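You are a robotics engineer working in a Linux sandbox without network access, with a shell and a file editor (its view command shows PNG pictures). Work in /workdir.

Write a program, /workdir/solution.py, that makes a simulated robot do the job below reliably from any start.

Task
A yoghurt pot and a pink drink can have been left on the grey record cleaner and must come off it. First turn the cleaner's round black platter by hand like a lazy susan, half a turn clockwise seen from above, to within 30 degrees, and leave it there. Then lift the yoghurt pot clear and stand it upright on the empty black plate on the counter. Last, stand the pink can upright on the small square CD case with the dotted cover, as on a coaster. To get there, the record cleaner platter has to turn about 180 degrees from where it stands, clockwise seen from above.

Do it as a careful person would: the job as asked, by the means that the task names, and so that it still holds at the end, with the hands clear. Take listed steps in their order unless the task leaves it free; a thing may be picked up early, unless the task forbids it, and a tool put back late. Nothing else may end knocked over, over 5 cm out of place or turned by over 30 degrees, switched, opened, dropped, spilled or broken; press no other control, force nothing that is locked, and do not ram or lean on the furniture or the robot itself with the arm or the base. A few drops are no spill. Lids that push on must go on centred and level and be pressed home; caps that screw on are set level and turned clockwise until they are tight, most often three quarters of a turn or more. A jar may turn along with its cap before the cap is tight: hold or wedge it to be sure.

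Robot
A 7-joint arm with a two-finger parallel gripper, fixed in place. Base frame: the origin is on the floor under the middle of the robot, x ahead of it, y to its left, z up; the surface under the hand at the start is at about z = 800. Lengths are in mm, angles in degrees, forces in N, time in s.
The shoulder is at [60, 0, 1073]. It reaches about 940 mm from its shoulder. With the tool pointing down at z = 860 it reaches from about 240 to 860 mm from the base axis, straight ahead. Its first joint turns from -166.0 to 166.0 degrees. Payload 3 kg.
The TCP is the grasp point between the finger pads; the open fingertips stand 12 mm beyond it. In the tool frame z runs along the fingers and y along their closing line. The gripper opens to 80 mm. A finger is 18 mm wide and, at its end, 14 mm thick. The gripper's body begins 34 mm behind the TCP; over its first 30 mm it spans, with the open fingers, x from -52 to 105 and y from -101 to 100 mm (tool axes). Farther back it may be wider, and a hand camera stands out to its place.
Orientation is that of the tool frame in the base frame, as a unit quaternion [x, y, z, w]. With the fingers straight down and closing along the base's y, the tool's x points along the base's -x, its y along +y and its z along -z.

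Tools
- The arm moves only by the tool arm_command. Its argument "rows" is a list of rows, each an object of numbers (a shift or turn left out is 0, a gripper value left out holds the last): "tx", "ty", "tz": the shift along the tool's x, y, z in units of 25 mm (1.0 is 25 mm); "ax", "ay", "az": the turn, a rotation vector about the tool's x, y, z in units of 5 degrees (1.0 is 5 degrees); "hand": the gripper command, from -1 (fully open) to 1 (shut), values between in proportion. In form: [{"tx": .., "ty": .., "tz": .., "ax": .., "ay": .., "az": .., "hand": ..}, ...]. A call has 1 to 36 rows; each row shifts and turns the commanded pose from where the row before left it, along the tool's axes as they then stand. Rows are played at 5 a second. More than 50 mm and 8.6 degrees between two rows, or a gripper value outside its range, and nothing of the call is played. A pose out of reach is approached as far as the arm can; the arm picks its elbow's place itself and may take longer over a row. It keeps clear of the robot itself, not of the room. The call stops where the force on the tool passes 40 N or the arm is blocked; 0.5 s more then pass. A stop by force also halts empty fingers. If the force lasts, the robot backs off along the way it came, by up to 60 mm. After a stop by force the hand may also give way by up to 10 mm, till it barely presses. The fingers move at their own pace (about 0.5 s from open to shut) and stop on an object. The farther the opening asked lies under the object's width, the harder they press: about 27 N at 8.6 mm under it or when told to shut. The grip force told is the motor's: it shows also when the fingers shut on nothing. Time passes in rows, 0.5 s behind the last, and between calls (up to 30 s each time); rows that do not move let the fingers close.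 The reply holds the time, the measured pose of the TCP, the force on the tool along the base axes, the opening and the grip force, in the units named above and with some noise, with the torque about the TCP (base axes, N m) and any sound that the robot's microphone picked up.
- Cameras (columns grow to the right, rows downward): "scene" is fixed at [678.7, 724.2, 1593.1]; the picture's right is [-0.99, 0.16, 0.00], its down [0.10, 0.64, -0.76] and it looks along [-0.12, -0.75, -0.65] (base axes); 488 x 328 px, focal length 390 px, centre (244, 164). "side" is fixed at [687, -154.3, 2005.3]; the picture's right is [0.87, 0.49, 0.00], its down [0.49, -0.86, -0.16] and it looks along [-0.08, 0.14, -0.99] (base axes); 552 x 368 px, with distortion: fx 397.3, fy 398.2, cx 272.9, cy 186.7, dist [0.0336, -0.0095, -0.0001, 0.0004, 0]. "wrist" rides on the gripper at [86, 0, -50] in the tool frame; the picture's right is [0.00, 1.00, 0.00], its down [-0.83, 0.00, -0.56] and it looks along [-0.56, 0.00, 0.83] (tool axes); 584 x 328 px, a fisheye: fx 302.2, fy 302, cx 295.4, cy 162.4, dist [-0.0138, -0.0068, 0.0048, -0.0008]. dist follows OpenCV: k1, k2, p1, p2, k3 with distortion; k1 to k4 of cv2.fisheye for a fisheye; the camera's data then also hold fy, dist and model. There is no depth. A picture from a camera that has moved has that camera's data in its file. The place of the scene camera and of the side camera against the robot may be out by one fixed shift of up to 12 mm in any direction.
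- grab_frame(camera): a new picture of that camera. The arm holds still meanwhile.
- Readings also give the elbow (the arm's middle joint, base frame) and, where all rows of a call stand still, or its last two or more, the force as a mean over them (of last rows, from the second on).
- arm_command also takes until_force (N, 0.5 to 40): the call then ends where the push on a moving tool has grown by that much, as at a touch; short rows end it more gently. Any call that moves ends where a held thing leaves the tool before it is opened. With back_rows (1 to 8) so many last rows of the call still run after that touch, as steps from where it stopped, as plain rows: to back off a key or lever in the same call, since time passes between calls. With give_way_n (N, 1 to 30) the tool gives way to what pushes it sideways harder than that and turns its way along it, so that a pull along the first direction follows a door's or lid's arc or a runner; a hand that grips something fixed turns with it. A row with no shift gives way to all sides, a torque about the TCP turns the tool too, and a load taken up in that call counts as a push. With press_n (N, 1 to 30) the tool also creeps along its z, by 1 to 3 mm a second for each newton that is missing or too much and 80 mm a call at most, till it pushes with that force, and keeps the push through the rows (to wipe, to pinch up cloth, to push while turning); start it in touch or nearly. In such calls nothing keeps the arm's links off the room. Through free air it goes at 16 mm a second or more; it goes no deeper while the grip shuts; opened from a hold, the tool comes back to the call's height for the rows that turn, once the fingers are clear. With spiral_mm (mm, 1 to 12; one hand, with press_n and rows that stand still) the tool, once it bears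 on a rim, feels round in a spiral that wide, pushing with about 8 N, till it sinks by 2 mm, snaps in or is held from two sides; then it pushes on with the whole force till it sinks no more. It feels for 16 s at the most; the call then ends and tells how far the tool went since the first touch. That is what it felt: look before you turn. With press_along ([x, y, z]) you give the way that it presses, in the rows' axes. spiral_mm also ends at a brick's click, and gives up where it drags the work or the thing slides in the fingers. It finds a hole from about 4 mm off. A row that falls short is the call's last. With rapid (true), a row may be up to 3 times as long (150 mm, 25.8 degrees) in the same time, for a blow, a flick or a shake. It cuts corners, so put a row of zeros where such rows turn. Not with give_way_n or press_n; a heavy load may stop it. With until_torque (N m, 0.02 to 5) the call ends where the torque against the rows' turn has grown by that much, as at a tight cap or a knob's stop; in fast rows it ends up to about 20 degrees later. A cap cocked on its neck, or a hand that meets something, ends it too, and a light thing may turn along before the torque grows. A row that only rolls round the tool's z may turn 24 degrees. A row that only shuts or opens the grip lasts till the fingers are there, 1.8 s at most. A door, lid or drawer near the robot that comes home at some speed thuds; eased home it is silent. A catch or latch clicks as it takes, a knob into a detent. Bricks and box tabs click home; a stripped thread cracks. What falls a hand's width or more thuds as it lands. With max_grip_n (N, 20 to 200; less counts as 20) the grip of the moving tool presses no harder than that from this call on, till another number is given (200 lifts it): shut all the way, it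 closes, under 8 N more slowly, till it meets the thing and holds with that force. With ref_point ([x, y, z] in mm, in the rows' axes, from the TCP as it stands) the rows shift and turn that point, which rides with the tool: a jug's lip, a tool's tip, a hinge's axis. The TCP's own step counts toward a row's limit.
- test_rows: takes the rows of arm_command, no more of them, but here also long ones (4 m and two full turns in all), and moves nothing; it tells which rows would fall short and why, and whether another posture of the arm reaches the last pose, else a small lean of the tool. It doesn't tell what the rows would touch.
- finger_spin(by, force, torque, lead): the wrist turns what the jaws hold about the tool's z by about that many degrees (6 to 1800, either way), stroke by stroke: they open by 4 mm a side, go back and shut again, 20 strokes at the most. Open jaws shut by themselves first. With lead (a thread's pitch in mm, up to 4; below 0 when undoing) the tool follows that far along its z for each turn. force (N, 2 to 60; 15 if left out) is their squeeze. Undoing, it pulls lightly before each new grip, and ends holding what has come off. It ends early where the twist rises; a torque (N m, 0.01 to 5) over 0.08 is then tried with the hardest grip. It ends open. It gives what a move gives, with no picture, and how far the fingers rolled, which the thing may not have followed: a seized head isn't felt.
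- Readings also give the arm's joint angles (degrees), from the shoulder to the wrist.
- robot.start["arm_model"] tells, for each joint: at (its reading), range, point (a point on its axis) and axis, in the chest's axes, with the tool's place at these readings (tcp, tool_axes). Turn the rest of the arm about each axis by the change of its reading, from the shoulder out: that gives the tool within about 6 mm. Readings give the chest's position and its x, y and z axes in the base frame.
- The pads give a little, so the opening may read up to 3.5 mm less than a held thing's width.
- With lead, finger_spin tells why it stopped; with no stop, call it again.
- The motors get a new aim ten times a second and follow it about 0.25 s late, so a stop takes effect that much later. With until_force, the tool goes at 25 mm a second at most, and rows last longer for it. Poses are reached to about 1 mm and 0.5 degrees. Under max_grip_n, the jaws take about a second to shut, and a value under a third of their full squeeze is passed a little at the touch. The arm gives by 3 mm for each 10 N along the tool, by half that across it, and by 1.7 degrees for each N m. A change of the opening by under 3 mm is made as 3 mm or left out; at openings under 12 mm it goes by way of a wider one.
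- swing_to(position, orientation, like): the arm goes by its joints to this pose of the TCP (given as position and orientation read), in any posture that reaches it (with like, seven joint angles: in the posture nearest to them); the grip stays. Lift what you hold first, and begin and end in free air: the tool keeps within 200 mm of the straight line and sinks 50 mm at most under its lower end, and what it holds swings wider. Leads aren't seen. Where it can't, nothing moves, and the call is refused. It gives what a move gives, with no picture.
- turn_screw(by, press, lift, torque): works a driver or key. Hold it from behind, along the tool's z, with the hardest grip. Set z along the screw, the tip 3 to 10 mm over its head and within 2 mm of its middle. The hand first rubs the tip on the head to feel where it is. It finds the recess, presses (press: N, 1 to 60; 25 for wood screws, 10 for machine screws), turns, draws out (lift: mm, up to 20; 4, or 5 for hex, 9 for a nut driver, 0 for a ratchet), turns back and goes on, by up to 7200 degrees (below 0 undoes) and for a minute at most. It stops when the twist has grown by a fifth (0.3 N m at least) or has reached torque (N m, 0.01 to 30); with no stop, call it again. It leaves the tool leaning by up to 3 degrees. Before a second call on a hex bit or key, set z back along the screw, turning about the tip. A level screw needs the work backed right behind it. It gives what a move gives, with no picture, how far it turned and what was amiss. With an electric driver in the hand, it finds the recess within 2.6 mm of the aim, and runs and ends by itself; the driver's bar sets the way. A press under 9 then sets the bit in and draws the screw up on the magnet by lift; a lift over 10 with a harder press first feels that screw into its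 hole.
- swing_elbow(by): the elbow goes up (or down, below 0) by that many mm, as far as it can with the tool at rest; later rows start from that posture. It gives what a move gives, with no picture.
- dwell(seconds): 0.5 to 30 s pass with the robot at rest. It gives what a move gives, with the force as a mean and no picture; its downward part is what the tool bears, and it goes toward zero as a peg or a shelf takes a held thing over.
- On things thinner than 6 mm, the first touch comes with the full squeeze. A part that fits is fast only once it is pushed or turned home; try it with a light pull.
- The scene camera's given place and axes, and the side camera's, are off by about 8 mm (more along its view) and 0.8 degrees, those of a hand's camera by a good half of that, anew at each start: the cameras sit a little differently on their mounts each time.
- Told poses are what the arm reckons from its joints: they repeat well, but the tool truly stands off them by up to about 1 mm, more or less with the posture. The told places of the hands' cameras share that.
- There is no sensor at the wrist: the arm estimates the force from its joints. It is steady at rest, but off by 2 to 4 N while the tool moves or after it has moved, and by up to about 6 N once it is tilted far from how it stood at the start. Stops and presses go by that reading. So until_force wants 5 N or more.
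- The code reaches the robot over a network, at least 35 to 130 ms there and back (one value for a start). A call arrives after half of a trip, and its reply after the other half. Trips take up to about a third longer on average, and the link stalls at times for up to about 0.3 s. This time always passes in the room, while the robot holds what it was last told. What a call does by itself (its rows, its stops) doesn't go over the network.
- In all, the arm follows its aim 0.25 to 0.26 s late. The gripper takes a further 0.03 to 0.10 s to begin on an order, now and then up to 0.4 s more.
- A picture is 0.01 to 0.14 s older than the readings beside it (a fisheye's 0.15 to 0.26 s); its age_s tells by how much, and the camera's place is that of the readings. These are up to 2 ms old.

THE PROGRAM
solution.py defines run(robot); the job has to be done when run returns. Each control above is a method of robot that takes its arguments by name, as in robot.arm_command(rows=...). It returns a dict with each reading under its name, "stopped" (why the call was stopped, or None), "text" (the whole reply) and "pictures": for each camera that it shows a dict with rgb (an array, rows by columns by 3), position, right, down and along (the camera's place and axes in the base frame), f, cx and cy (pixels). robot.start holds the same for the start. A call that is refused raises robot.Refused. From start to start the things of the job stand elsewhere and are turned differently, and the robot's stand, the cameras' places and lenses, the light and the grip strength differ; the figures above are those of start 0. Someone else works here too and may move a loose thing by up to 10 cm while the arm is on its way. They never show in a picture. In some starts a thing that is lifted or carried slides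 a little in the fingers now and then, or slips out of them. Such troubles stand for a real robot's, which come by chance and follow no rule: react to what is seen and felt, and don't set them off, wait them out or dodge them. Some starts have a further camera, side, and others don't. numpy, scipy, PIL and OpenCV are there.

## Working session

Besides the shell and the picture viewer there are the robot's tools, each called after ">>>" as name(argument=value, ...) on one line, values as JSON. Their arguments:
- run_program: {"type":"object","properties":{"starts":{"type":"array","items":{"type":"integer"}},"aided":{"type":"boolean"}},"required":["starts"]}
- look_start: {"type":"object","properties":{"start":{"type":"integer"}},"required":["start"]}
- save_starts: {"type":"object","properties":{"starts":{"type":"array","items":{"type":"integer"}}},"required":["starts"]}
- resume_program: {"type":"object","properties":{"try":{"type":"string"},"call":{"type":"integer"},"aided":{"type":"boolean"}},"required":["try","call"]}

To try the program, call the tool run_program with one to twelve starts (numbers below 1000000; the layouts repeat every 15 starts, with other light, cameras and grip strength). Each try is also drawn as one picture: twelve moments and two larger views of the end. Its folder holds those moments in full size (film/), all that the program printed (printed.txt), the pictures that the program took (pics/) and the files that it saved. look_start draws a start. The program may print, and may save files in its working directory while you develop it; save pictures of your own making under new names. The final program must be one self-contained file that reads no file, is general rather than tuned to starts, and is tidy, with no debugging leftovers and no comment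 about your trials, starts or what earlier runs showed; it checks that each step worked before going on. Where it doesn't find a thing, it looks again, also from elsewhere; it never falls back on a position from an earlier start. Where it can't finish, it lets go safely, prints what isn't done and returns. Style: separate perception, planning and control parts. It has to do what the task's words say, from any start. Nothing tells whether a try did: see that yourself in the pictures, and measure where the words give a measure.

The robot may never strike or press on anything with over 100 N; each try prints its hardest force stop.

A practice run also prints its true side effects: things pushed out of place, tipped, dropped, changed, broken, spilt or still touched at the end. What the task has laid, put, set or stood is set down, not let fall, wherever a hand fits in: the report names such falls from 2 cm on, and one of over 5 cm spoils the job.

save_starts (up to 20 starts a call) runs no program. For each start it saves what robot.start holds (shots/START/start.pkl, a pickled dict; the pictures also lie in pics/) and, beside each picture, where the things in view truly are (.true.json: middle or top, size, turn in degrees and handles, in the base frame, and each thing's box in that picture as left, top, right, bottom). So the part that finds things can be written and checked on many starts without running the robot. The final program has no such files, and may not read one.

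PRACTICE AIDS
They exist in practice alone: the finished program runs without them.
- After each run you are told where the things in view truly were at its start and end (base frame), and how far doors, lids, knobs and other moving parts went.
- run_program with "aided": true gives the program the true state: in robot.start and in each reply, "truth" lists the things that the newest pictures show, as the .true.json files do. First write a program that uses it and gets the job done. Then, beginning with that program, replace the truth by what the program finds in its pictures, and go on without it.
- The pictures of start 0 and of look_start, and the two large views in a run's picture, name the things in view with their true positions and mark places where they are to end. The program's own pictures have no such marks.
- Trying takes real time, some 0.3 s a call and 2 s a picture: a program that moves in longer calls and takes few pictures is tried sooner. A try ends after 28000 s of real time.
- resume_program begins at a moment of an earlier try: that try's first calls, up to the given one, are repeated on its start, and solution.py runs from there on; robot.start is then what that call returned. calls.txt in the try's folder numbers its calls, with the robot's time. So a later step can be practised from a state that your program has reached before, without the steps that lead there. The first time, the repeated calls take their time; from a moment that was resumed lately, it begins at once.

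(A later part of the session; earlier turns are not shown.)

```bash
cd /workdir && sed -n 1,330p dev/p2_perc.py
```

```text
# ----------------------------------------------------------------------------------------------
# Perception
#
# A picture is rectified onto the level plane in which a feature lies, and a model of the feature
# is slid over it. Pixels are three logarithms: brightness, red over green and blue over green.
# Their differences hardly depend on shade, exposure or colour cast.
# ----------------------------------------------------------------------------------------------

class View:
    """A picture with its camera. hidden lists convex bodies (points) that block the sight."""

    def __init__(self, picture, hidden=()):
        self.rgb = np.asarray(picture["rgb"], np.float32)
        self.told_origin = np.array(picture["position"], float)
        self.told_axes = np.column_stack([picture[key] for key in ("right", "down", "along")])
        self.focal = np.array([picture["f"], picture.get("fy", picture["f"])])
        self.centre = np.array([picture["cx"], picture["cy"]]) - 0.5
        self.fisheye = picture.get("model") == "fisheye"
        self.dist = np.array(picture.get("dist", np.zeros(5)), float)
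        self.hidden = list(hidden)
        self.remount(np.zeros(6))

    def remount(self, error):
        """Allow for the camera's error on its mount: a shift and a turn, in its own axes."""
        self.origin = self.told_origin + self.told_axes @ error[:3]
        self.axes = self.told_axes @ Rotation.from_rotvec(error[3:], degrees=True).as_matrix()
        self.clear = np.zeros(self.rgb.shape[:2], np.float32)
        self.clear[3:-3, 3:-3] = 1.0
        for body in self.hidden:
            self.blank_out(body)
        return self

    def blank_out(self, body):
        """Have the part of the picture that a convex body fills ignored."""
        pixels = self.project(body)
        pixels = np.round(pixels[pixels[:, 0] > -9000]).astype(np.int32)
        if len(pixels):
            hull = cv2.convexHull(pixels)
            cv2.fillConvexPoly(self.clear, hull, 0.0)
            cv2.polylines(self.clear, [hull], True, 0.0, 9)

    def project(self, points):
        """Pixels of points; far outside the picture for those that the lens can't show."""
        x, y, z = np.moveaxis((points - self.origin) @ self.axes, -1, 0)
        k = self.dist
        aside = np.hypot(x, y) + 1e-9
        angle = np.arctan2(aside, z)
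        if self.fisheye:
            gain = angle * np.polyval([k[3], k[2], k[1], k[0], 1.0], angle ** 2) / aside
            u, v = x * gain, y * gain
        else:
            x, y = x / np.maximum(z, aside / 2), y / np.maximum(z, aside / 2)
            square = x * x + y * y
            gain = np.polyval([k[4], k[1], k[0], 1.0], square)
            u = x * gain + 2 * k[2] * x * y + k[3] * (square + 2 * x * x)
            v = y * gain + 2 * k[3] * x * y + k[2] * (square + 2 * y * y)
        shown = angle < (1.5 if self.fisheye else 1.0)
        return np.where(shown[..., None], np.stack([u, v], -1) * self.focal + self.centre, -9999.0)

    def cast(self, points, z):
        """Where the sight lines through points meet the level z."""
        rays = points - self.origin
        return self.origin + rays * ((z - self.origin[2]) / rays[..., 2:])

    def aim(self, z):
        """The point at level z in the middle of the picture."""
        return self.cast(self.origin + self.axes[:, 2], z)

    def pixel_size(self, point):
        return np.linalg.norm(point - self.origin, axis=-1) / self.focal[0]

    def layers_at(self, grid, blur):
        """The pixel values at a grid of points, and as a fourth layer 1 where they are in sight."""
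        logs = np.log(cv2.GaussianBlur(self.rgb, (0, 0), blur) + 12.0)
        red, green, blue = np.moveaxis(logs, -1, 0)
        layers = np.dstack([logs.mean(axis=-1), red - green, blue - green, self.clear])
        return cv2.remap(layers, self.project(grid).astype(np.float32), None, cv2.INTER_LINEAR)


class Plane:
    """A view rectified onto a square of a level plane."""

    def __init__(self, view, middle, half, cell):
        ticks = np.arange(-half, half + cell, cell)
        self.cell, self.corner = cell, middle[:2] - half
        self.nadir, self.camera_height = view.origin[:2], view.origin[2] - middle[2]
        grid = np.stack(np.meshgrid(ticks, ticks, [0.0]), axis=-1)[:, :, 0] + middle
        self.layers = view.layers_at(grid, max(0.5, 0.4 * cell / view.pixel_size(middle)))

    def sample(self, places, probes):
        """Pixel values at the probes of a model put at each place (x, y, yaw), and if in sight."""
        spot = ((places[:, :2] - self.corner) / self.cell).astype(np.float32)
        turn = np.exp(1j * np.radians(places[:, 2:])).astype(np.complex64)
        offsets = turn * ((probes[:, 0] + 1j * probes[:, 1]) / self.cell).astype(np.complex64)
        values = cv2.remap(self.layers, spot[:, :1] + offsets.real, spot[:, 1:] + offsets.imag,
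                           cv2.INTER_LINEAR)
        return values[..., :3], values[..., 3] > 0.99


@dataclass(frozen=True)
class Outline:
    """A model that is an edge; evidence rates the steps in pixel values across it, outward."""
    points: np.ndarray
    normals: np.ndarray
    evidence: object
    least_seen: float = 0.4
    widest_gap: float = 12.0

    @classmethod
    def circle(cls, radius, evidence, count=60, **options):
        normals = toward(np.arange(count) * 360.0 / count)[:, :2]
        return cls(normals * radius, normals, evidence, **options)

    @property
    def size(self):
        return np.linalg.norm(self.points, axis=1).max() + self.widest_gap

    def score(self, plane, places, gap):
        gap = min(gap, self.widest_gap)
        inner, inner_seen = plane.sample(places, self.points - self.normals * gap)
        outer, outer_seen = plane.sample(places, self.points + self.normals * gap)
        seen = inner_seen & outer_seen
        votes = np.tanh(self.evidence(*np.moveaxis(outer - inner, -1, 0))) * seen
        return votes.sum(axis=1) / np.maximum(seen.sum(axis=1), self.least_seen * len(self.points))


@dataclass(frozen=True)
class Pattern:
    """A model that is a set of coloured spots; it scores by correlation."""
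    points: np.ndarray
    values: np.ndarray
    least_seen: float = 0.5
    light_weight: float = 0.6

    @classmethod
    def of(cls, spots, **options):
        return cls(np.array([point for point, _ in spots], float),
                   np.array([value for _, value in spots], np.float32), **options)

    @property
    def size(self):
        return np.linalg.norm(self.points, axis=1).max()

    def score(self, plane, places, gap):
        return self.match(*plane.sample(places, self.points))

    def match(self, found, seen):
        weight = np.array([self.light_weight, 1.0, 1.0], np.float32)
        wanted, seen = self.values * weight, seen.astype(np.float32)
        found = found * weight * seen[..., None]
        count = seen.sum(axis=1) + 1e-6
        found_sum, wanted_sum = np.einsum("npc->nc", found), seen @ wanted
        joint = np.einsum("npc,pc->n", found, wanted) - (found_sum * wanted_sum).sum(1) / count
        found_spread = np.einsum("npc,npc->n", found, found) - (found_sum ** 2).sum(1) / count
        wanted_spread = seen @ (wanted ** 2).sum(1) - (wanted_sum ** 2).sum(1) / count
        noise = 0.001 * len(wanted)
        correlation = joint / np.sqrt((found_spread + noise) * (wanted_spread + noise))
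        return correlation * np.minimum(1.0, count / (self.least_seen * len(wanted)))


class CanTop:
    """A model of the can's top: a metal lid, and a pink shoulder where the lid doesn't hide it."""
    LID, RIM, SHOULDER, DEPTH = 23.5, 27.5, 31.0, 9.0
    SPOKES = toward(np.arange(0.0, 360.0, 7.5))[:, :2]
    size = 55.0

    def score(self, plane, places, gap):
        shrink = plane.camera_height / (plane.camera_height + self.DEPTH)
        drift = (plane.nadir - places[:, :2]) * (1.0 - shrink)
        ring = self.SPOKES * self.SHOULDER * shrink
        lid, lid_seen = plane.sample(places, self.SPOKES * self.LID)
        shoulder, seen = plane.sample(places + np.pad(drift, ((0, 0), (0, 1))), ring)
        seen &= lid_seen & (np.linalg.norm(drift[:, None] + ring, axis=-1) > self.RIM + 1.0)
        _, red, blue = np.moveaxis(shoulder - lid, -1, 0)
        votes = np.tanh((red - 0.03 - 1.2 * abs(blue - 0.07)) / 0.1) * seen
        return votes.sum(axis=1) / np.maximum(seen.sum(axis=1), 0.45 * len(self.SPOKES))


class CanSide:
    """A model of the can as it lies along x: a pink band at each end of its label."""
    ACROSS = np.arange(-16.0, 17.0, 4.0)
    size = 70.0

    def score(self, plane, places, gap):
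        def across(x):
            return plane.sample(places, np.c_[np.full(len(self.ACROSS), x), self.ACROSS])

        votes = []
        for end in (-1.0, 1.0):
            (band, seen), (beyond, seen_too) = across(end * 46.0), across(end * 66.0)
            pinker = (band - beyond)[..., 1:].sum(axis=-1)
            votes.append((np.tanh((pinker - 0.1) / 0.3) * (seen & seen_too)).mean(axis=1))
        return np.minimum(*votes)


def best_places(model, plane, places, gap, count=1):
    """The best places for a model, well apart from each other."""
    scores = np.concatenate([model.score(plane, places[first:first + 8000], gap)
                             for first in range(0, len(places), 8000)])
    best = []
    for _ in range(count):
        best.append(places[np.argmax(scores)])
        scores[np.hypot(*(places - best[-1])[:, :2].T) < model.size / 2] = -np.inf
    return best


def grid_about(place, half, step, yaws=(0.0,)):
    ticks = np.arange(-(half // step), half // step + 1) * step
    return np.stack(np.meshgrid(ticks, ticks, yaws), axis=-1).reshape(-1, 3) + place


def refine(view, model, place, level, step, yaw_step):
    """The best position, yaw and score of a model close to a place that is good to one step."""
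    middle = at_height(place, level)
    pixel = view.pixel_size(middle)
    plane = Plane(view, middle, model.size + 4 * step, max(0.4, pixel * 0.7))
    while step > 0.3:
        step, yaw_step = step / 2, yaw_step / 2
        places = grid_about(place, 2.5 * step, step, np.unique(np.arange(-2, 3) * yaw_step))
        place, = best_places(model, plane, places, max(step, 1.3 * pixel))
    score = float(model.score(plane, place[None], max(2.0, 2.2 * pixel))[0])
    return at_height(place, level), place[2], score


def fits(view, model, near, within, step, yaw_step=0.0):
    """Slide, and with a yaw_step turn, a model about near and at its level, coarse to fine.

    Returns the best few places, each as its position, its yaw and a score of at most 1.
    """
    plane = Plane(view, near, within + model.size, step / 2)
    yaws = np.arange(0.0, 360.0, yaw_step) if yaw_step else (0.0,)
    places = grid_about(at_height(near, 0), within, step, yaws)
    return [refine(view, model, place, near[2], step, yaw_step)
            for place in best_places(model, plane, places, step, 3 if within > model.size else 1)]


def fit(*arguments):
    return max(fits(*arguments), key=lambda found: found[2])


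PLATTER_RIM = Outline.circle(        # black against grey
    PLATTER_RADIUS, lambda light, red, blue: np.minimum(light / 0.22, 3 - abs(red - blue) / 0.1))
PLATE_RIM = Outline.circle(          # black against wood
    PLATE_RADIUS, lambda light, red, blue: (red - blue) / 0.25 + np.clip(light, -0.1, 0.3))
LID_RING = Outline.circle(           # the white middle of the pot's lid against its purple border
    30.4, lambda light, red, blue: np.min([blue / 0.2, red / 0.08, -light / 0.25], axis=0), 48,
    widest_gap=2.4)


def cover_pattern():
    """The CD case's cover: rows of red, yellow and white dots under a pale title, on orange."""
    colours = {".": (0, 0, 0), "r": (-0.11, 0.06, 0.25), "y": (0.13, -0.23, -0.19),
               "w": (0.34, -0.31, 0.14), "title": (0.12, -0.1, 0.05)}
    spots = [((x, 43), colours["title"]) for x in (-44, -29, 0, 22, 44)]
    spots += [((x, y), colours["."]) for x in (-46, -15, 15, 46) for y in (27, -56)]
    spots += [((x, y), colours["."]) for x in (-61, 61) for y in (12, -15, -42)]
    for y, row in zip((12, -6, -24, -42), ("rryry", "r.ywr", ".rrr.", "yywrr")):
        for x, dot in zip((-46, -23, 0, 23, 46), row):
            spots += [((x + dx, y + dy), colours[dot]) for dx, dy in ((0, 5), (-5, -3), (5, -3))]
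    return Pattern.of(spots)


def deck_pattern():
    """The cleaner's top about the platter: two coloured buttons, a display and a white disc."""
    grey, wood = (0, 0, 0), (0, 0.3, -0.35)
    spots = [((-170, -160), (0.1, -0.3, 0.4)), ((-170, -240), (0, 0.5, 0))] * 2
    spots += [((-124, y), (-0.9, 0, 0.1)) for y in (-185, -215, -245)]
    spots += [((-88, -248), (0.7, 0, -0.05))]
    spots += [((x, y), grey) for x in (-185, -100, 0, 100, 150) for y in (-150, 150) if x or y < 0]
    spots += [((-150, y), grey) for y in (-250, -215, -180, -100, 100)]
    spots += [((x, y), grey) for x in (-95, -30, 50, 140) for y in (-195, -175)]
    spots += [((x, -330), wood) for x in (-150, 0, 120)]
    return Pattern.of(spots)


def label_pattern():
    """The can's label, unrolled: two white panels with print, and cherries under a wave."""
    colours = {".": (0, 0, 0), ":": (-0.3, 0, 0), "#": (0.4, -0.38, -0.13),
               "=": (0.06, -0.35, -0.11), "o": (-0.6, 0.63, -0.08), "~": (-0.4, -0.5, -0.08)}
    rows = ("................................................",
            "###########...#=======#####...................##",
            "###########...#############...============....##",
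            "###########...#====####===#...................##",
            "###########...#==#=####===#.......=====.......##",
            "###########...#############........===........##",
            "###########...#############...................##",
            "###########...#############.............########",
            "###########...#===========#......===..........##",
            "#========##..###################===:ooooooo...##",
            "#========##.==#############===~~~~:ooooooooo..##",
            "#===##==###::~#############=::::::::oooooo::::##",
            "::::::::::::::::::::::::::::::::::::::::::::::::")
    spots = [(toward(7.5 * column) * CAN.radius + UP * (45.5 - 7.3 * line), colours[mark])
             for line, row in enumerate(rows) for column, mark in enumerate(row)]
    return Pattern.of(spots, least_seen=0.25, light_weight=0.25)


COVER, DECK, LABEL = cover_pattern(), deck_pattern(), label_pattern()


def silhouette(view, top, profile, evidence, axes=np.eye(3), **options):
    """The outline that a round thing shows on the level plane through top.

    The profile lists radii, each with its depth under top along the thing's own z.
    """
    circle = toward(np.arange(0.0, 360.0, 4.0))
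    body = top + np.vstack([circle * radius - UP * depth for radius, depth in profile]) @ axes.T
    flat = (view.cast(body, top[2]) - top)[:, :2].astype(np.float32)
    hull = cv2.convexHull(flat)[:, 0] @ [1, 1j]
    hull = np.append(hull, hull[0])
    way = np.r_[0.0, np.cumsum(np.abs(np.diff(hull)))]
    points = np.interp(np.linspace(0, way[-1], 120, endpoint=False), way, hull)
    normals = -1j * (np.roll(points, -1) - np.roll(points, 1))
    normals /= np.abs(normals)
    return Outline(np.c_[points.real, points.imag], np.c_[normals.real, normals.imag], evidence,
                   **options)


@dataclass(frozen=True)
class Sighting:
    """Where a thing was seen. A belief of 1 or more means that it is the thing."""
    position: np.ndarray
    belief: float
    yaw: float = None       # None for a round thing that stands upright


def sight_pot(view, near, within):
    """The foot of the pot, if it stands upright on near's level."""
    top, _, ring = fit(view, LID_RING, near + UP * POT.height, within, 2.4)
    return Sighting(top - UP * POT.height, ring / 0.6)
```

```bash
cd /workdir && sed -n 330,620p dev/p2_perc.py; cat dev/harness.py dev/drop.py dev/perturb.py; ls runs | tail -20
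```

```text
    return Sighting(top - UP * POT.height, ring / 0.6)


CAN_PROFILE = np.array([(CanTop.RIM, 0.5), (CAN.radius, 14), (CAN.radius, 106), (24.0, 115)])


def sight_can(view, near, within):
    """The foot of the can, if it stands upright on near's level."""
    sightings = []
    for top, _, pink in fits(view, CanTop(), near + UP * CAN.height, within, 2.5):
        outline = silhouette(view, top, CAN_PROFILE[:3],
                             lambda light, red, blue: np.hypot(light / 0.6, red / 0.25),
                             widest_gap=2.0)
        top, _, edge = fit(view, outline, top, 7.5, 1.5)
        sightings.append(Sighting(top - UP * CAN.height, pink * edge / 0.37))
    return max(sightings, key=lambda sighting: sighting.belief)


def label_match(view, middle, yaw):
    """How well the label fits a can that lies with its top toward yaw, however it has rolled."""
    tried = list(itertools.product(np.arange(0.0, 360.0, 5.0), (-5.0, -2.5, 0.0, 2.5, 5.0)))
    surface = np.array([(LABEL.points + UP * shift) @ laid(yaw, roll).T for roll, shift in tried])
    to_camera = view.origin - middle
    across = to_camera - toward(yaw) * (to_camera @ toward(yaw))
    facing = surface @ across > 0.45 * CAN.radius * np.linalg.norm(across)
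    layers = view.layers_at(middle + surface, 2.0 / view.pixel_size(middle))
    return float(LABEL.match(layers[..., :3], facing & (layers[..., 3] > 0.99)).max())


def sight_lying_can(view, near, within):
    """The point under the can's middle, if it lies on near's level; the yaw is toward its top."""
    sightings = []
    for ridge, yaw, _ in fits(view, CanSide(), near + UP * 63.0, within, 4.0, 10.0):
        middle = at_height(ridge, near[2] + CAN.radius)
        for step in (8.0, 3.0):
            outline = silhouette(view, middle, CAN_PROFILE - [0, CAN.height / 2],
                                 lambda light, red, blue: np.linalg.norm(
                                     [light / 0.8, red / 0.25, blue / 0.25], axis=0),
                                 laid(yaw), widest_gap=4.0)
            middle, turn, edge = refine(view, outline, at_height(middle, 0), middle[2], step, step)
            yaw += turn
        label, yaw = max((label_match(view, middle, end), end) for end in (yaw, yaw + 180.0))
        sightings.append(Sighting(at_height(middle, near[2]), min(label / 0.55, edge / 0.6), yaw))
    return max(sightings, key=lambda sighting: sighting.belief)


def sight_plate(view, near, within):
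    """The middle of the plate's well."""
    rim, _, score = fit(view, PLATE_RIM, at_height(near, PLATE_RIM_Z), within, 8.0)
    return Sighting(at_height(rim, PLATE_WELL_Z), score / 0.6)


def sight_case(view, near, within):
    """The middle of the CD case's cover."""
    middle, yaw, score = fit(view, COVER, at_height(near, CASE_Z), within, 6.0, 10.0)
    return Sighting(middle, score / 0.72, yaw)


def sight_cleaner(view, near, within):
    """The middle of the platter's top, with the yaw of the housing."""
    pivot, _, _ = fit(view, PLATTER_RIM, at_height(near, PLATTER_Z), within, 8.0)
    outline = silhouette(view, pivot, ((PLATTER_RADIUS, 0), (PLATTER_RADIUS, 18)),
                         PLATTER_RIM.evidence)
    pivot, _, rim = fit(view, outline, pivot, 20.0, 4.0)
    plane = Plane(view, at_height(pivot, DECK_Z + 3), DECK.size + 5, 3.0)
    deck = DECK.score(plane, grid_about(at_height(pivot, 0), 0, 1, range(360)), 0.0)
    return Sighting(pivot, min(rim / 0.45, deck.max() / 0.6), float(deck.argmax()))


def mark_contrast(view, rim, outward):
    """How much each place on the platter's side stands out as a pale spot, degree by degree."""
    # Three bands round the platter: the edge of its top, its side, and the deck at its foot.
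    bands = [[rim - outward * inward for inward in (4, 8, 12)],
             [rim - UP * depth for depth in (8, 11, 14)],
             [rim + outward * aside - UP * 22 for aside in (5, 9, 13)]]
    layers = view.layers_at(np.vstack(bands), 0.6).reshape(3, 3, 360, 4).mean(axis=1)
    light, seen = layers[..., 0], layers[1, :, 3] > 0.99

    def beside(values, offsets):
        return np.mean([np.roll(values, offset, axis=-1) for offset in offsets], axis=0)

    flanks = np.maximum(beside(light, (4, 5, 6)), beside(light, (-4, -5, -6)))
    top, side, deck = beside(light, (-1, 0, 1)) - flanks
    glare = np.maximum(np.maximum(top, deck), 0) + np.maximum(flanks[1] - flanks[0] - 0.2, 0)
    return (side - glare) * (beside(seen, range(-6, 7)) == 1)


def sight_mark(view, pivot):
    """The pale mark on the platter's black side; the yaw is its bearing from the middle."""
    outward = toward(np.arange(360.0))
    rim = pivot + outward * PLATTER_RADIUS
    contrast = np.max([mark_contrast(view, rim + UP * rise, outward) for rise in (-4, 0, 4)], 0)
    to_camera = view.origin - rim
    facing = (to_camera * outward).sum(axis=1) / np.linalg.norm(to_camera, axis=1)
    contrast *= facing / view.pixel_size(rim) > 0.2
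    best = int(np.argmax(contrast))
    return Sighting(rim[best], contrast[best] / 0.4, float(best))


SIGHT_ITEM = {POT: (sight_pot,), CAN: (sight_can, sight_lying_can)}     # upright, then fallen
SIGHT_GOAL = {POT: sight_plate, CAN: sight_case}


def best_sighting(sight, views, *where):
    """Of the believable sightings in these views the one amid the others, or None."""
    found = [s for s in (sight(view, *where) for view in views) if s.belief >= 1]
    return min(found, default=None,
               key=lambda one: sum(span(one.position - s.position) for s in found) - one.belief)


def match_views(views):
    """Features that two views share: the views' indices and the sight lines in camera axes."""
    level, cell, found = COUNTER_Z + 30.0, 1.3, []
    detector = cv2.SIFT_create(1500, contrastThreshold=0.015, enable_precise_upscale=True)
    for view in views:
        plane = Plane(view, view.aim(level), 520.0, cell)
        grey = np.clip(255 * (np.exp(plane.layers[..., 0]) / 267) ** 0.7, 0, 255).astype(np.uint8)
        mask = cv2.erode((plane.layers[..., 3] > 0.99).astype(np.uint8), np.ones((9, 9)))
        keys, descriptors = detector.detectAndCompute(grey, mask)
        points = [at_height(plane.corner + np.array(key.pt) * cell, level) for key in keys]
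        rays = (np.reshape(points, (-1, 3)) - view.origin) @ view.axes
        found.append((rays / np.linalg.norm(rays, axis=1, keepdims=True), descriptors))
    matches = []
    for i, j in itertools.combinations(range(len(views)), 2):
        (rays_i, marks_i), (rays_j, marks_j) = found[i], found[j]
        apart = np.linalg.norm(views[i].origin - views[j].origin)
        if apart > 40 and min(len(rays_i), len(rays_j)) > 2:
            matches += [(i, j, *rays_i[best.queryIdx], *rays_j[best.trainIdx])
                        for best, second in cv2.BFMatcher().knnMatch(marks_i, marks_j, k=2)
                        if best.distance < 0.75 * second.distance]
    return np.reshape(matches, (-1, 8))


def mount_error(views):
    """The hand camera's error on its mount: the one that makes matching sight lines meet.

    Returns it with the number of matches that agree.
    """
    matches = match_views(views)
    first, second = matches[:, :2].T.astype(int)
    told_origins = np.array([view.told_origin for view in views])
    told_axes = np.array([view.told_axes for view in views])

    def meetings(error):
        origins = told_origins + told_axes @ error[:3]
        axes = told_axes @ Rotation.from_rotvec(error[3:], degrees=True).as_matrix()
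        a = np.einsum("nij,nj->ni", axes[first], matches[:, 2:5])
        b = np.einsum("nij,nj->ni", axes[second], matches[:, 5:8])
        across, base = np.cross(a, b), origins[second] - origins[first]
        sine = np.linalg.norm(across, axis=1) + 1e-9
        far_a = (np.cross(base, b) * across).sum(axis=1) / sine ** 2
        far_b = (np.cross(base, a) * across).sum(axis=1) / sine ** 2
        miss = (base * across).sum(axis=1) / sine / np.hypot(far_a, far_b) * views[0].focal[0]
        return miss, origins[first, 2] + a[:, 2] * far_a, sine

    error = np.zeros(6)
    miss, height, sine = meetings(error)
    sound = (abs(miss) < 15) & (abs(height - DECK_Z) < 170) & (sine > 0.08)
    likely = np.array([20.0, 20.0, 20.0, 2.0, 2.0, 2.0])
    for tolerance in (4.0, 1.0, 0.4):
        error = least_squares(lambda e: np.r_[meetings(e)[0][sound], e / likely], error,
                              loss="cauchy", f_scale=tolerance).x
    return error, int((abs(meetings(error)[0][sound]) < 1.0).sum())


class Platter:
    """Keeps count of the platter's clockwise turn. Riders are given as offsets from its middle."""

    def __init__(self, mark, riders):
        self.turned = 0.0
        self.first_mark = mark      # the bearing of its mark before any turn; None if not seen
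        self.seats = riders         # where the riders would stand with the turn undone

    def is_upset(self, offsets):
        """Whether one of these items is not where the counted turn has carried it."""
        return any(span(yaw_matrix(self.turned) @ offset - self.seats[item]) > 12
                   for item, offset in offsets.items() if item in self.seats)

    def slips(self, riders, turned):
        """How far each rider is off its seat at this turn: in or out, and in degrees clockwise."""
        pairs = [(seat, riders[item]) for item, seat in self.seats.items() if item in riders]
        return [(abs(span(seat) - span(offset)), wrap(bearing(seat) - bearing(offset) - turned))
                for seat, offset in pairs if min(span(seat), span(offset)) > 20]

    def turn_by_riders(self, riders):
        """The turn as told by the rider that has best kept its distance from the middle."""
        _, slip = min(self.slips(riders, self.turned), default=(0.0, 0.0))
        return self.turned + slip

    def correct(self, mark, riders):
        """Correct the count by the mark's bearing or, where that is None, by the riders."""
        if mark is None:
            self.turned = self.turn_by_riders(riders)
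        else:
            # The mark doesn't tell which way round it has come; a pushed rider drags it along.
            turned = self.first_mark - mark
            push = max((slip for _, slip in self.slips(riders, turned)), key=abs, default=0.0)
            self.turned = wrap(turned, self.turned + 100.0 * np.sign(push) * (abs(push) > 6))
        self.seats = {}
        self.seat(riders)

    def seat(self, riders):
        """Note the seats of those riders that have none."""
        for item, offset in riders.items():
            self.seats.setdefault(item, yaw_matrix(self.turned) @ offset)


class Scene:
    """Where the things were last seen."""
    LEVELS = (PLATTER_Z, DECK_Z, POLISHER_Z, COUNTER_Z + 5.0)       # where an item may be

    def __init__(self):
        self.cleaner = None
        self.feet = {}          # where each item stands
        self.fallen = {}        # of an item that lies there instead, the bearing of its top
        self.goals = {}         # where each item is to stand

    def body(self, item):
        if item in self.fallen:
            return lying(item, self.feet[item], self.fallen[item])
        return standing(item, self.feet[item])

    def obstacles(self, but=()):
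        fixed = [Prism(UP * COUNTER_Z, 2000.0)] + (self.cleaner.obstacles() if self.cleaner else [])
        return fixed + [self.body(item) for item in self.feet if item not in but]

    def level_at(self, point):
        """The height at which an item would stand at this point."""
        tops = [self.cleaner.platter(), self.cleaner.housing(), self.cleaner.polisher()]
        tops += [Prism(goal, 70.0) for goal in self.goals.values()]
        return max((top.top[2] for top in tops if top.covers(point)), default=COUNTER_Z)

    def offset(self, item):
        """Where an item stands from the platter's middle."""
        return self.feet[item] - self.cleaner.pivot

    def riders(self):
        """The items on the platter, with their offsets."""
        return {item: self.offset(item) for item, foot in self.feet.items()
                if self.cleaner.platter().covers(foot)}

    def miss(self, item):
        """How far an item stands from the middle of its goal."""
        return span(self.feet[item] - self.goals[item])

    def note_cleaner(self, views, near, within, unless_within=0.0):
        """Update the cleaner's place from these views; tells whether they show it."""
        found = best_sighting(sight_cleaner, views, near, within)
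        if found and span(found.position - near) >= unless_within:
            self.cleaner = Cleaner(found.position, found.yaw)
        return bool(found)

    def note_goal(self, item, views, near, within):
        """Update the place of an item's goal from these views; tells whether they show it."""
        found = best_sighting(SIGHT_GOAL[item], views, near, within)
        if found:
            self.goals[item] = found.position
        return bool(found)

    def sightings(self, item, sight, view, near, within, other_levels=LEVELS):
        """Sightings of an item on near's level and on others, the likeliest first."""
        levels = dict.fromkeys((near[2], *other_levels))
        for level, window in [(near[2], 15.0)] + [(level, within) for level in levels]:
            if level + item.height > view.origin[2] - 20.0:
                continue
            found = best_sighting(sight, [view], at_height(near, level), window)
            if found and abs((base := self.level_at(found.position)) - level) <= 10:
                yield replace(found, position=at_height(found.position, base))

    def note_item(self, item, view, near, within):
        """Update an item's place from a view; tells whether that shows it on near's level."""
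        sight = SIGHT_ITEM[item][item in self.fallen]
        found = next(self.sightings(item, sight, view, near, within, other_levels=()), None)
        if found:
            self.note_sighting(item, found)
        return bool(found)

    def note_sighting(self, item, found):
        self.take(item)
        self.feet[item] = found.position
        if found.yaw is not None:
            self.fallen[item] = found.yaw

    def take(self, item):
        """Forget where an item is; returns that place."""
        self.fallen.pop(item, None)
        return self.feet.pop(item, None)




# ---- development harness ----
import pickle, traceback
_run, _best = run, best_sighting
_LOG, _T = [], {}
_NAMES = {'sight_pot': 'yoghurt pot', 'sight_can': 'drink can', 'sight_lying_can': 'drink can', 'sight_plate': 'side plate', 'sight_case': 'compact disc case', 'sight_cleaner': 'record cleaner platter'}
_out = open('trace.txt', 'w')
def _p(*a): print(*a, file=_out, flush=True)
def _truth(rep):
    for t in rep.get('truth') or []:
        old = _T.get(t['name'])
        if old and t['name'] in _NAMES.values() and (np.abs(np.subtract(old['centre'], t['centre'])).max() > 2 or abs(old.get('tilt', 0) - t.get('tilt', 0)) > 2):
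            _p('      TRUE', t['name'], old['centre'], '->', t['centre'], 'tilt', t.get('tilt'))
        if old and 'platter' in t['name'] and abs(old['now'] - t['now']) > .5: _p('      TRUE platter', t['now'])
        _T[t['name']] = t
def best_sighting(sight, views, *where):
    ss = [sight(v, *where) for v in views]; t = _T.get(_NAMES.get(sight.__name__))
    _p('   ', sight.__name__, ' | '.join(f"{s.belief:.2f} {np.round(s.position).tolist()} {s.yaw or 0:.0f}" + (f" err {np.round((s.position - t['centre'])[:2], 1).tolist()}" if t else '') for s in ss))
    return _best(lambda s: s, ss)
class _Spy:
    def __init__(s, r):
        s.r, s.start, s.Refused, s.last, s.n = r, r.start, r.Refused, r.start, 0; _truth(r.start); _LOG.append(dict(r.start))
    def __getattr__(s, name):
        def call(**kw):
            rep = getattr(s.r, name)(**kw); s.n += 1
            if name == 'grab_frame':
                _p(s.n, 'look', kw['camera']); _truth(rep)
                _LOG.append({**rep, **{k: s.last[k] for k in ('position', 'orientation', 'grip_width', 'time')}, 'call': s.n, 'known': dict(_T)})
            elif 'time' in rep:
                s.last = rep
                _p(s.n, name[:3], len(kw.get('rows', [])), {k: v for k, v in kw.items() if k != 'rows'} or '', 't', rep['time'], rep['position'], 'F', rep['force'], 'w', rep['grip_width'], 'gf', rep['grip_force'], 'q', np.round(rep['joint angles']).astype(int).tolist(), (rep['stopped'] or '').replace('the force on the tool changed by as much as was asked','TOUCH').split('; the commanded')[0][:150], [l for l in rep['text'].split('\n') if 'sound' in l or 'heard' in l] or '')
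            return rep
        return call
_me, _pc = mount_error, Platter.correct
def _correct(self, mark, riders):
    was = self.turned; _pc(self, mark, riders); _p('    turn', round(was, 1), '->', round(self.turned, 1), 'mark', mark, 'true', _T.get('record cleaner platter', {}).get('now'))
Platter.correct = _correct
def mount_error(v):
    r = _me(v); _p('    mount', np.round(r[0], 2), r[1]); return r
import builtins
def print(*a, **k):
    builtins.print(*a, **k)
    if not k: builtins.print('  >>', *a, file=_out, flush=True)
def run(robot):
    try: _run(_Spy(robot))
    finally: pickle.dump(_LOG, open('log.pkl', 'wb'))

# ---- development: the can is tipped over on the counter, to practise taking up a fallen can ----
_rng3, _plain_put, _drops = np.random.default_rng(), Job.put, []
def _put(self):
    if self.hold.item is CAN and not _drops:
        _drops.append(1); arm, sc = self.arm, self.scene
        import copy
        for _ in range(3000):
            f = sc.cleaner.point(_rng3.uniform(-100, 170), _rng3.uniform(-690, -330), COUNTER_Z)
            pose = self.reach.tipped(f + UP * 100, _rng3.uniform(-194, 100), self.hold.tip - 48.0)
            under = f - toward(pose.heading) * 10
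            if not (self.reach.spare(pose) > 8 and self.reach.spare(pose.shifted(UP * 100)) > 4 and span(under - sc.goals[CAN]) > 125
                    and min(o.distance(f + UP * 20) for o in sc.cleaner.obstacles()) > 75 and clearance(pose.to_base(OPEN_HAND), sc.obstacles()) > 30): continue
            s2 = copy.copy(sc); s2.feet = {**sc.feet, CAN: under}; s2.fallen = {CAN: pose.heading}
            if plan_grasp(self.reach, s2, CAN, []) is None: break
        _p('  ## tip at', np.round(f), 'heading', round(pose.heading))
        self.go(pose.shifted(UP * 60)); arm.move(pose.shifted(UP * 20)); arm.feel(pose.shifted(-UP * 25)); arm.open()
        arm.move(arm.pose.shifted(UP * 80))
        raise Setback('practice drop')
    return _plain_put(self)
Job.put = _put
def _quick(self): self.platter.turned = 180.0
def _transfer(self, item, plain=Job.transfer):
    if item is CAN: return plain(self, item)
    self.placed[POT] = True
Job.turn_platter, Job.transfer = _quick, _transfer
_is_placed = Job.is_placed
Job.is_placed = lambda self, item: True if item is POT else _is_placed(self, item)

_ps = plan_shift
def plan_shift(*a):
    r = _ps(*a); _p('  ## shift', r and (r[0][0].tip, r[0][0].by_foot, r[0][1], np.round(r[1]))); return r

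# ---- development: a wrong memory stands for a thing that has been moved ----
_rng, _once = np.random.default_rng(), set()
def _wrap_job(name, spoil):
    plain = getattr(Job, name)
    def spoiled(self, *a, **k):
        key = (name, self.hold.item.name if self.hold else getattr(a[0], 'name', '') if a else '')
        if key not in _once:
            _once.add(key)
            if _rng.random() < 0.7: spoil(self, *a)
        return plain(self, *a, **k)
    setattr(Job, name, spoiled)
def _shift(): return toward(_rng.uniform(0, 360)) * _rng.uniform(25, 100)
def _spoil_goal(self):
    by = _shift(); self.scene.goals[self.hold.item] = self.scene.goals[self.hold.item] + by; _p('  ## goal', np.round(by))
def _spoil_item(self, item):
    for _ in range(200):
        by = _shift(); new = self.scene.feet[item] + by
        if span(new - self.scene.cleaner.pivot) < 105 and all(span(new - f) > 75 for i, f in self.scene.feet.items() if i is not item):
            self.scene.feet[item] = new; _p('  ## item', item.name, np.round(by)); return
_wrap_job('put', _spoil_goal); _wrap_job('pick', _spoil_item)
033_start312
033_start314
033_start401
033_start404
034_start403
034_start406
034_start408
034_start409
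035_start400
035_start402
035_start403
035_start405
035_start500
035_start503
036_start403
036_start405
036_start501
036_start502
036_start504
036_start505
```

```bash
cd /workdir && ls runs/036_start505 && grep -n "" runs/036_start505/trace.txt | sed -n 40,140p | cut -c1-260
```

```text
calls.txt
film
film.png
log.pkl
pics
printed.txt
solution.py
trace.txt
40:      TRUE yoghurt pot [416.0, 648.0, 966.0] -> [376.0, 635.0, 966.0] tilt 0
41:      TRUE drink can [371.0, 772.0, 989.0] -> [402.0, 765.0, 989.0] tilt 0
42:    sight_can -0.23 [335.0, 778.0, 932.0] 0 err [-66.7, 12.6]
43:    sight_can 1.84 [401.0, 765.0, 932.0] 0 err [-0.6, 0.4]
44:    sight_can 0.97 [407.0, 768.0, 910.0] 0 err [5.5, 3.4]
45:    sight_can 0.00 [145.0, 564.0, 845.0] 0 err [-257.4, -201.0]
46:    sight_can 0.00 [139.0, 546.0, 805.0] 0 err [-262.8, -219.4]
47:    sight_lying_can 0.35 [342.0, 776.0, 932.0] 108 err [-60.1, 10.7]
48:    sight_lying_can 0.42 [360.0, 718.0, 932.0] 287 err [-41.6, -47.4]
49:    sight_lying_can 0.41 [435.0, 668.0, 910.0] 104 err [33.4, -97.1]
50:    sight_lying_can 0.72 [425.0, 776.0, 845.0] 258 err [23.4, 10.6]
51:    sight_lying_can 0.71 [427.0, 763.0, 805.0] 87 err [24.6, -1.7]
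52:21 arm 19  t 55.9 [351.2, 637.8, 1201.6] F [1.3, 2.4, 1.2] w 80.0 gf 0.0 q [63, 31, 11, 57, -20, 93, -87]  
53:22 look wrist
54:    sight_can -0.32 [338.0, 753.0, 932.0] 0 err [-64.3, -11.9]
55:    sight_can 1.70 [402.0, 766.0, 932.0] 0 err [-0.4, 1.1]
56:    sight_case 0.00 [702.0, 169.0, 810.0] -19 err [-150.5, -147.8]
57:23 arm 19  t 61.0 [384.1, 728.3, 1136.4] F [-1.2, 0.9, 0.4] w 80.0 gf 0.0 q [46, 27, 23, 91, -23, 20, -166]  
58:24 look wrist
59:    sight_can 1.89 [401.0, 765.0, 932.0] 0 err [-0.8, 0.2]
60:25 arm 6  t 62.9 [384.2, 727.4, 1066.9] F [-0.3, 2.0, 1.3] w 80.0 gf 0.0 q [48, 31, 18, 94, -28, 12, -160]  
61:26 look wrist
62:    sight_can 1.99 [402.0, 766.0, 932.0] 0 err [-0.0, 0.6]
63:27 arm 2  t 64.0 [385.8, 728.1, 1067.5] F [-0.9, 1.7, 1.7] w 80.0 gf 0.0 q [48, 31, 19, 94, -28, 12, -160]  
64:28 arm 12 {'until_force': 8.0} t 67.0 [401.2, 763.9, 1028.8] F [0.3, 1.8, -0.4] w 80.0 gf 0.2 q [51, 42, 17, 84, -30, 12, -160]  
65:29 arm 4 {'max_grip_n': 45.0} t 68.6 [401.0, 763.7, 1028.7] F [0.0, 1.4, -0.3] w 65.2 gf 30.0 q [51, 41, 17, 84, -30, 12, -160]  
66:30 arm 7  t 70.5 [401.3, 764.6, 1053.3] F [-0.3, 1.6, -5.1] w 65.2 gf 30.1 q [51, 40, 17, 83, -27, 14, -163]  
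67:  ## tip at [768. 216. 800.] heading 366
68:31 arm 28  t 77.3 [767.7, 215.2, 959.6] F [-1.4, 2.0, -3.4] w 65.2 gf 29.8 q [11, 44, 8, 69, -5, 70, -166]  
69:32 arm 5  t 78.9 [767.8, 216.2, 919.3] F [-1.8, 2.4, 0.1] w 65.2 gf 29.9 q [11, 46, 8, 71, -6, 66, -166]  
70:33 arm 23 {'until_force': 6.0} t 83.9 [767.9, 216.3, 883.6] F [0.6, 1.9, 0.1] w 65.2 gf 29.6 q [12, 48, 6, 73, -5, 62, -167] stopped in row 22: TOUCH 
71:34 arm 4 {'max_grip_n': 20.0} t 85.5 [768.0, 216.3, 883.6] F [0.5, 2.1, 2.8] w 80.0 gf 0.1 q [12, 48, 6, 73, -5, 62, -167]  
72:35 arm 6  t 87.2 [768.0, 216.2, 963.3] F [0.5, 2.3, 0.0] w 80.0 gf 0.1 q [12, 43, 8, 70, -5, 70, -167]  
73:  >> Setback: practice drop.
74:36 arm 12  t 90.2 [726.4, 203.3, 1072.0] F [0.5, 1.8, 0.6] w 80.0 gf 0.0 q [6, 14, 11, 114, -6, 19, -176]  
75:37 look wrist
76:      TRUE platter 113.6
77:      TRUE drink can [402.0, 765.0, 989.0] -> [770.0, 222.0, 833.0] tilt 90
78:    sight_can -0.02 [768.0, 215.0, 800.0] 0 err [-1.9, -6.6]
79:    sight_can 0.50 [655.0, 75.0, 800.0] 0 err [-114.6, -146.9]
80:    sight_can 0.62 [856.0, 135.0, 932.0] 0 err [86.4, -87.0]
81:    sight_can 0.49 [873.0, 136.0, 910.0] 0 err [103.5, -86.2]
82:    sight_can 0.75 [709.0, 8.0, 845.0] 0 err [-61.1, -214.4]
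83:    sight_can 0.50 [658.0, 78.0, 805.0] 0 err [-112.1, -144.1]
84:    sight_lying_can 1.38 [770.0, 223.0, 800.0] 7 err [-0.1, 0.9]
85:    sight_case 1.30 [851.0, 319.0, 810.0] 317 err [-0.7, 2.0]
86:  ## shift (-90, False, 0.0, array([805., 182., 800.]))
87:38 arm 32  t 100.5 [805.7, 227.0, 963.7] F [-1.0, 0.8, 0.2] w 80.0 gf 0.1 q [26, 54, -18, 54, 14, 74, 4]  
88:39 arm 6  t 102.3 [806.1, 227.9, 893.2] F [-0.9, 3.0, 0.0] w 80.0 gf 0.1 q [28, 58, -19, 58, 18, 67, 3]  
89:40 arm 2  t 103.3 [806.5, 227.0, 894.3] F [-1.3, 3.5, -0.1] w 80.0 gf 0.0 q [28, 58, -19, 58, 18, 68, 3]  
90:41 arm 12 {'until_force': 8.0} t 106.2 [806.8, 227.1, 839.2] F [-2.0, 0.6, 0.9] w 80.0 gf 0.1 q [27, 62, -18, 57, 18, 63, 3]  
91:42 arm 4 {'max_grip_n': 45.0} t 107.8 [806.8, 227.0, 838.9] F [-3.0, 0.6, 1.0] w 65.4 gf 30.0 q [27, 62, -18, 58, 18, 63, 3]  
92:43 arm 7  t 109.8 [807.2, 227.5, 864.0] F [0.2, 0.8, -4.2] w 65.4 gf 30.2 q [27, 60, -18, 58, 17, 64, 3]  
93:44 arm 27  t 115.8 [767.4, 185.9, 878.7] F [-0.2, 2.1, -1.3] w 65.4 gf 30.0 q [7, 45, 10, 80, -9, 55, -154]  
94:45 arm 5  t 117.4 [769.0, 186.7, 864.3] F [0.1, 1.6, -0.5] w 65.4 gf 30.2 q [9, 47, 8, 79, -7, 54, -155]  
95:46 arm 16 {'until_force': 6.0} t 121.3 [769.5, 187.0, 838.9] F [-0.8, 2.5, -1.5] w 65.4 gf 29.9 q [9, 49, 8, 79, -8, 52, -155] stopped in row 16: TOUCH 
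96:47 arm 4 {'max_grip_n': 20.0} t 122.9 [768.7, 186.5, 839.0] F [-0.1, 1.8, 0.2] w 80.0 gf 0.2 q [8, 49, 8, 79, -8, 52, -155]  
97:48 arm 8  t 125.1 [769.0, 186.3, 893.7] F [0.2, 1.5, 0.3] w 80.0 gf 0.0 q [8, 44, 9, 79, -7, 57, -156]  
98:49 arm 16  t 129.0 [763.3, 173.7, 1070.8] F [-0.6, 3.0, 0.3] w 80.0 gf 0.0 q [0, 18, 14, 107, -11, 22, -172]  
99:50 look wrist
100:      TRUE drink can [770.0, 222.0, 833.0] -> [807.0, 185.0, 833.0] tilt 90
101:    sight_can -0.07 [809.0, 190.0, 800.0] 0 err [2.4, 4.7]
102:    sight_can 0.46 [732.0, -36.0, 800.0] 0 err [-75.4, -221.5]
103:    sight_can 0.69 [882.0, 127.0, 932.0] 0 err [74.5, -58.2]
104:    sight_can 0.43 [892.0, 124.0, 910.0] 0 err [85.4, -60.6]
105:    sight_can 0.62 [738.0, -3.0, 845.0] 0 err [-68.9, -187.6]
106:    sight_can 0.46 [732.0, -32.0, 805.0] 0 err [-74.5, -216.9]
107:    sight_lying_can 1.36 [809.0, 185.0, 800.0] 174 err [1.9, -0.4]
108:51 arm 9  t 132.8 [741.9, 181.7, 967.4] F [-0.4, 2.8, 1.1] w 80.0 gf 0.1 q [12, 24, 2, 114, -13, 11, -146]  
109:52 arm 6  t 134.6 [740.4, 182.9, 885.4] F [-1.6, 0.7, -0.3] w 80.0 gf 0.0 q [15, 33, -2, 113, -16, 3, -142]  
110:53 arm 2  t 135.5 [741.7, 181.9, 885.1] F [-0.9, 1.2, -1.5] w 80.0 gf 0.1 q [14, 33, -1, 113, -16, 3, -142]  
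111:54 arm 11 {'until_force': 8.0} t 138.3 [769.8, 187.3, 837.7] F [0.2, 0.9, 3.1] w 80.0 gf 0.0 q [14, 43, -1, 104, -17, 2, -141]  
112:55 arm 4 {'max_grip_n': 45.0} t 139.9 [769.8, 187.4, 837.8] F [0.2, 0.9, 2.8] w 65.7 gf 30.4 q [14, 43, -1, 104, -17, 2, -141]  
113:56 arm 7  t 141.8 [769.0, 187.6, 862.4] F [-0.9, 1.8, -1.7] w 65.5 gf 29.4 q [14, 40, -1, 105, -17, 4, -141]  
114:57 arm 22  t 146.9 [851.2, 315.6, 939.4] F [0.5, 1.3, -1.9] w 65.1 gf 28.4 q [-8, 62, 42, 71, 37, 26, -93]  
115:58 arm 5  t 148.5 [849.5, 316.6, 930.7] F [1.3, 0.9, -2.9] w 65.1 gf 28.1 q [-8, 62, 41, 71, 37, 26, -93]  
116:59 arm 16 {'until_force': 6.0} t 152.3 [850.2, 317.1, 899.2] F [-1.5, 1.3, -3.0] w 65.1 gf 28.6 q [-6, 65, 40, 69, 39, 26, -96]  
117:  >> Setback: the pink can met nothing to stand on.
118:60 arm 6  t 154.1 [850.0, 316.1, 938.6] F [-2.0, 3.1, -5.2] w 65.1 gf 28.6 q [-7, 61, 40, 71, 39, 27, -94]  
119:61 arm 5  t 155.7 [850.2, 317.5, 930.1] F [-1.3, 2.4, -5.1] w 65.1 gf 28.7 q [-7, 62, 40, 70, 39, 27, -94]  
120:62 arm 16 {'until_force': 6.0} t 159.5 [849.2, 316.2, 899.3] F [-2.1, 2.8, -0.8] w 65.1 gf 28.6 q [-7, 65, 40, 69, 39, 26, -97]  
121:  >> Setback: the pink can met nothing to stand on.
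122:63 arm 6  t 161.4 [850.8, 316.4, 938.6] F [0.3, 0.4, -2.6] w 65.1 gf 28.3 q [-7, 61, 40, 70, 39, 27, -93]  
123:64 arm 5  t 163.0 [849.9, 317.0, 930.9] F [-0.2, 2.6, -1.7] w 65.1 gf 28.3 q [-7, 62, 40, 70, 38, 27, -94]  
124:65 arm 16 {'until_force': 6.0} t 166.8 [850.4, 317.7, 899.4] F [-0.8, 3.7, -3.2] w 65.1 gf 28.3 q [-7, 65, 41, 69, 38, 26, -96]  
125:  >> Setback: the pink can met nothing to stand on.
126:66 arm 6  t 168.6 [850.7, 315.6, 938.6] F [-1.4, 1.4, -2.6] w 65.1 gf 28.3 q [-8, 61, 40, 70, 38, 28, -93]  
127:67 arm 5  t 170.2 [850.0, 316.9, 930.4] F [0.1, 0.7, -0.3] w 65.1 gf 28.7 q [-8, 62, 41, 71, 38, 26, -94]  
128:68 arm 16 {'until_force': 6.0} t 173.9 [849.9, 317.4, 899.5] F [0.0, 3.6, -1.1] w 65.1 gf 28.3 q [-7, 65, 41, 69, 38, 26, -96]  
129:  >> Setback: the pink can met nothing to stand on.
130:69 arm 6  t 175.8 [850.5, 316.5, 937.1] F [1.7, 2.0, -4.2] w 65.1 gf 28.1 q [-8, 61, 41, 71, 38, 26, -93]  
131:70 arm 5  t 177.4 [850.7, 316.9, 931.5] F [0.6, 1.9, -3.5] w 65.1 gf 28.0 q [-7, 62, 41, 70, 38, 26, -94]  
132:71 arm 17 {'until_force': 6.0} t 181.3 [850.4, 316.5, 900.2] F [0.2, -0.6, -2.9] w 65.1 gf 28.1 q [-7, 66, 41, 69, 38, 26, -96]  
133:  >> Setback: the pink can met nothing to stand on.
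134:72 arm 6  t 183.2 [850.6, 317.0, 938.4] F [-0.5, 0.6, -1.9] w 65.1 gf 28.2 q [-8, 61, 41, 71, 37, 27, -93]  
135:73 arm 5  t 184.8 [850.0, 315.9, 930.0] F [-0.2, 1.6, -1.0] w 65.1 gf 28.2 q [-8, 62, 41, 71, 38, 26, -94]  
136:74 arm 16 {'until_force': 6.0} t 188.6 [851.1, 316.9, 900.0] F [0.6, 2.4, -2.8] w 65.1 gf 28.1 q [-7, 66, 41, 68, 37, 26, -96]  
137:  >> Setback: the pink can met nothing to stand on.
138:75 arm 6  t 190.4 [849.2, 316.9, 938.7] F [0.6, 3.0, -2.3] w 65.1 gf 28.6 q [-7, 60, 40, 71, 40, 27, -94]  
139:76 arm 5  t 192.0 [850.7, 316.7, 930.8] F [0.6, 3.4, -3.7] w 65.1 gf 28.8 q [-7, 62, 40, 70, 40, 27, -94]  
140:77 arm 16 {'until_force': 6.0} t 195.8 [851.3, 316.9, 899.2] F [-2.4, 2.3, -2.3] w 65.1 gf 28.0 q [-7, 65, 40, 68, 39, 26, -97]  
```

```bash
cd /workdir && sed -n 140,200p runs/036_start505/trace.txt | cut -c1-260; ls runs/036_start505/film
```

```text
77 arm 16 {'until_force': 6.0} t 195.8 [851.3, 316.9, 899.2] F [-2.4, 2.3, -2.3] w 65.1 gf 28.0 q [-7, 65, 40, 68, 39, 26, -97]  
  >> Setback: the pink can met nothing to stand on.
78 arm 6  t 197.6 [849.7, 316.1, 938.1] F [-1.7, 4.0, -2.4] w 65.1 gf 28.5 q [-7, 61, 40, 71, 39, 27, -94]  
79 arm 5  t 199.2 [850.0, 316.9, 931.2] F [-1.0, 3.2, -2.6] w 65.1 gf 28.0 q [-7, 62, 40, 70, 39, 27, -94]  
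80 arm 16 {'until_force': 6.0} t 203.0 [850.4, 317.3, 899.3] F [-0.4, 1.6, -3.3] w 65.1 gf 28.0 q [-7, 65, 40, 69, 39, 26, -96]  
  >> Setback: the pink can met nothing to stand on.
  >> Setback: the pink can could not be stood on the CD case.
81 arm 10  t 205.6 [807.1, 182.1, 938.7] F [-1.6, 2.7, -3.0] w 65.1 gf 28.4 q [-30, 51, 50, 96, 49, 19, -107]  
82 arm 5  t 207.2 [807.4, 182.9, 920.4] F [-1.2, 1.6, -2.2] w 65.1 gf 28.6 q [-29, 53, 50, 95, 52, 18, -110]  
83 arm 16 {'until_force': 6.0} t 211.0 [807.4, 181.2, 889.9] F [-2.2, 1.2, -1.7] w 65.1 gf 28.6 q [-29, 57, 50, 94, 52, 17, -113]  
  >> Setback: the pink can met nothing to stand on.
84 arm 1 {'until_force': 6.0} t 211.8 [807.4, 181.2, 890.1] F [-2.1, 1.3, -1.7] w 65.1 gf 28.6 q [-29, 57, 50, 94, 52, 17, -113]  
85 arm 4 {'max_grip_n': 20.0} t 213.3 [806.7, 181.7, 890.8] F [-2.4, 2.1, -0.3] w 80.0 gf 0.0 q [-29, 57, 50, 94, 52, 17, -113]  
86 arm 8  t 215.5 [782.2, 140.6, 918.1] F [-0.1, 0.7, -0.5] w 80.0 gf 0.0 q [-37, 50, 53, 102, 53, 19, -114]  
87 arm 15  t 219.2 [782.6, 141.7, 1150.4] F [0.2, 0.4, -1.2] w 80.0 gf 0.0 q [-40, 26, 53, 99, 48, 36, -89]  
88 swi 0 {'position': [782.6, 141.7, 1150.4], 'orientation': [-0.426, 0.754, 0.246, 0.434], 'like': [11.100908242401985, 0.0, 0.0, 98.7, 0.0, 35.5, -88.6]} t 220.0 [782.6, 141.7, 1150.3] F [0.0, 0.4, -1.2] w 80.0 gf 0.1 q [-40, 26, 53, 99, 48, 36, -89]  
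  >> Not done: stand the pink can on the CD case.
00_0s.png
01_16s.png
02_42s.png
03_67s.png
04_84s.png
05_101s.png
06_116s.png
07_133s.png
08_149s.png
09_181s.png
10_203s.png
11_220s.png
```

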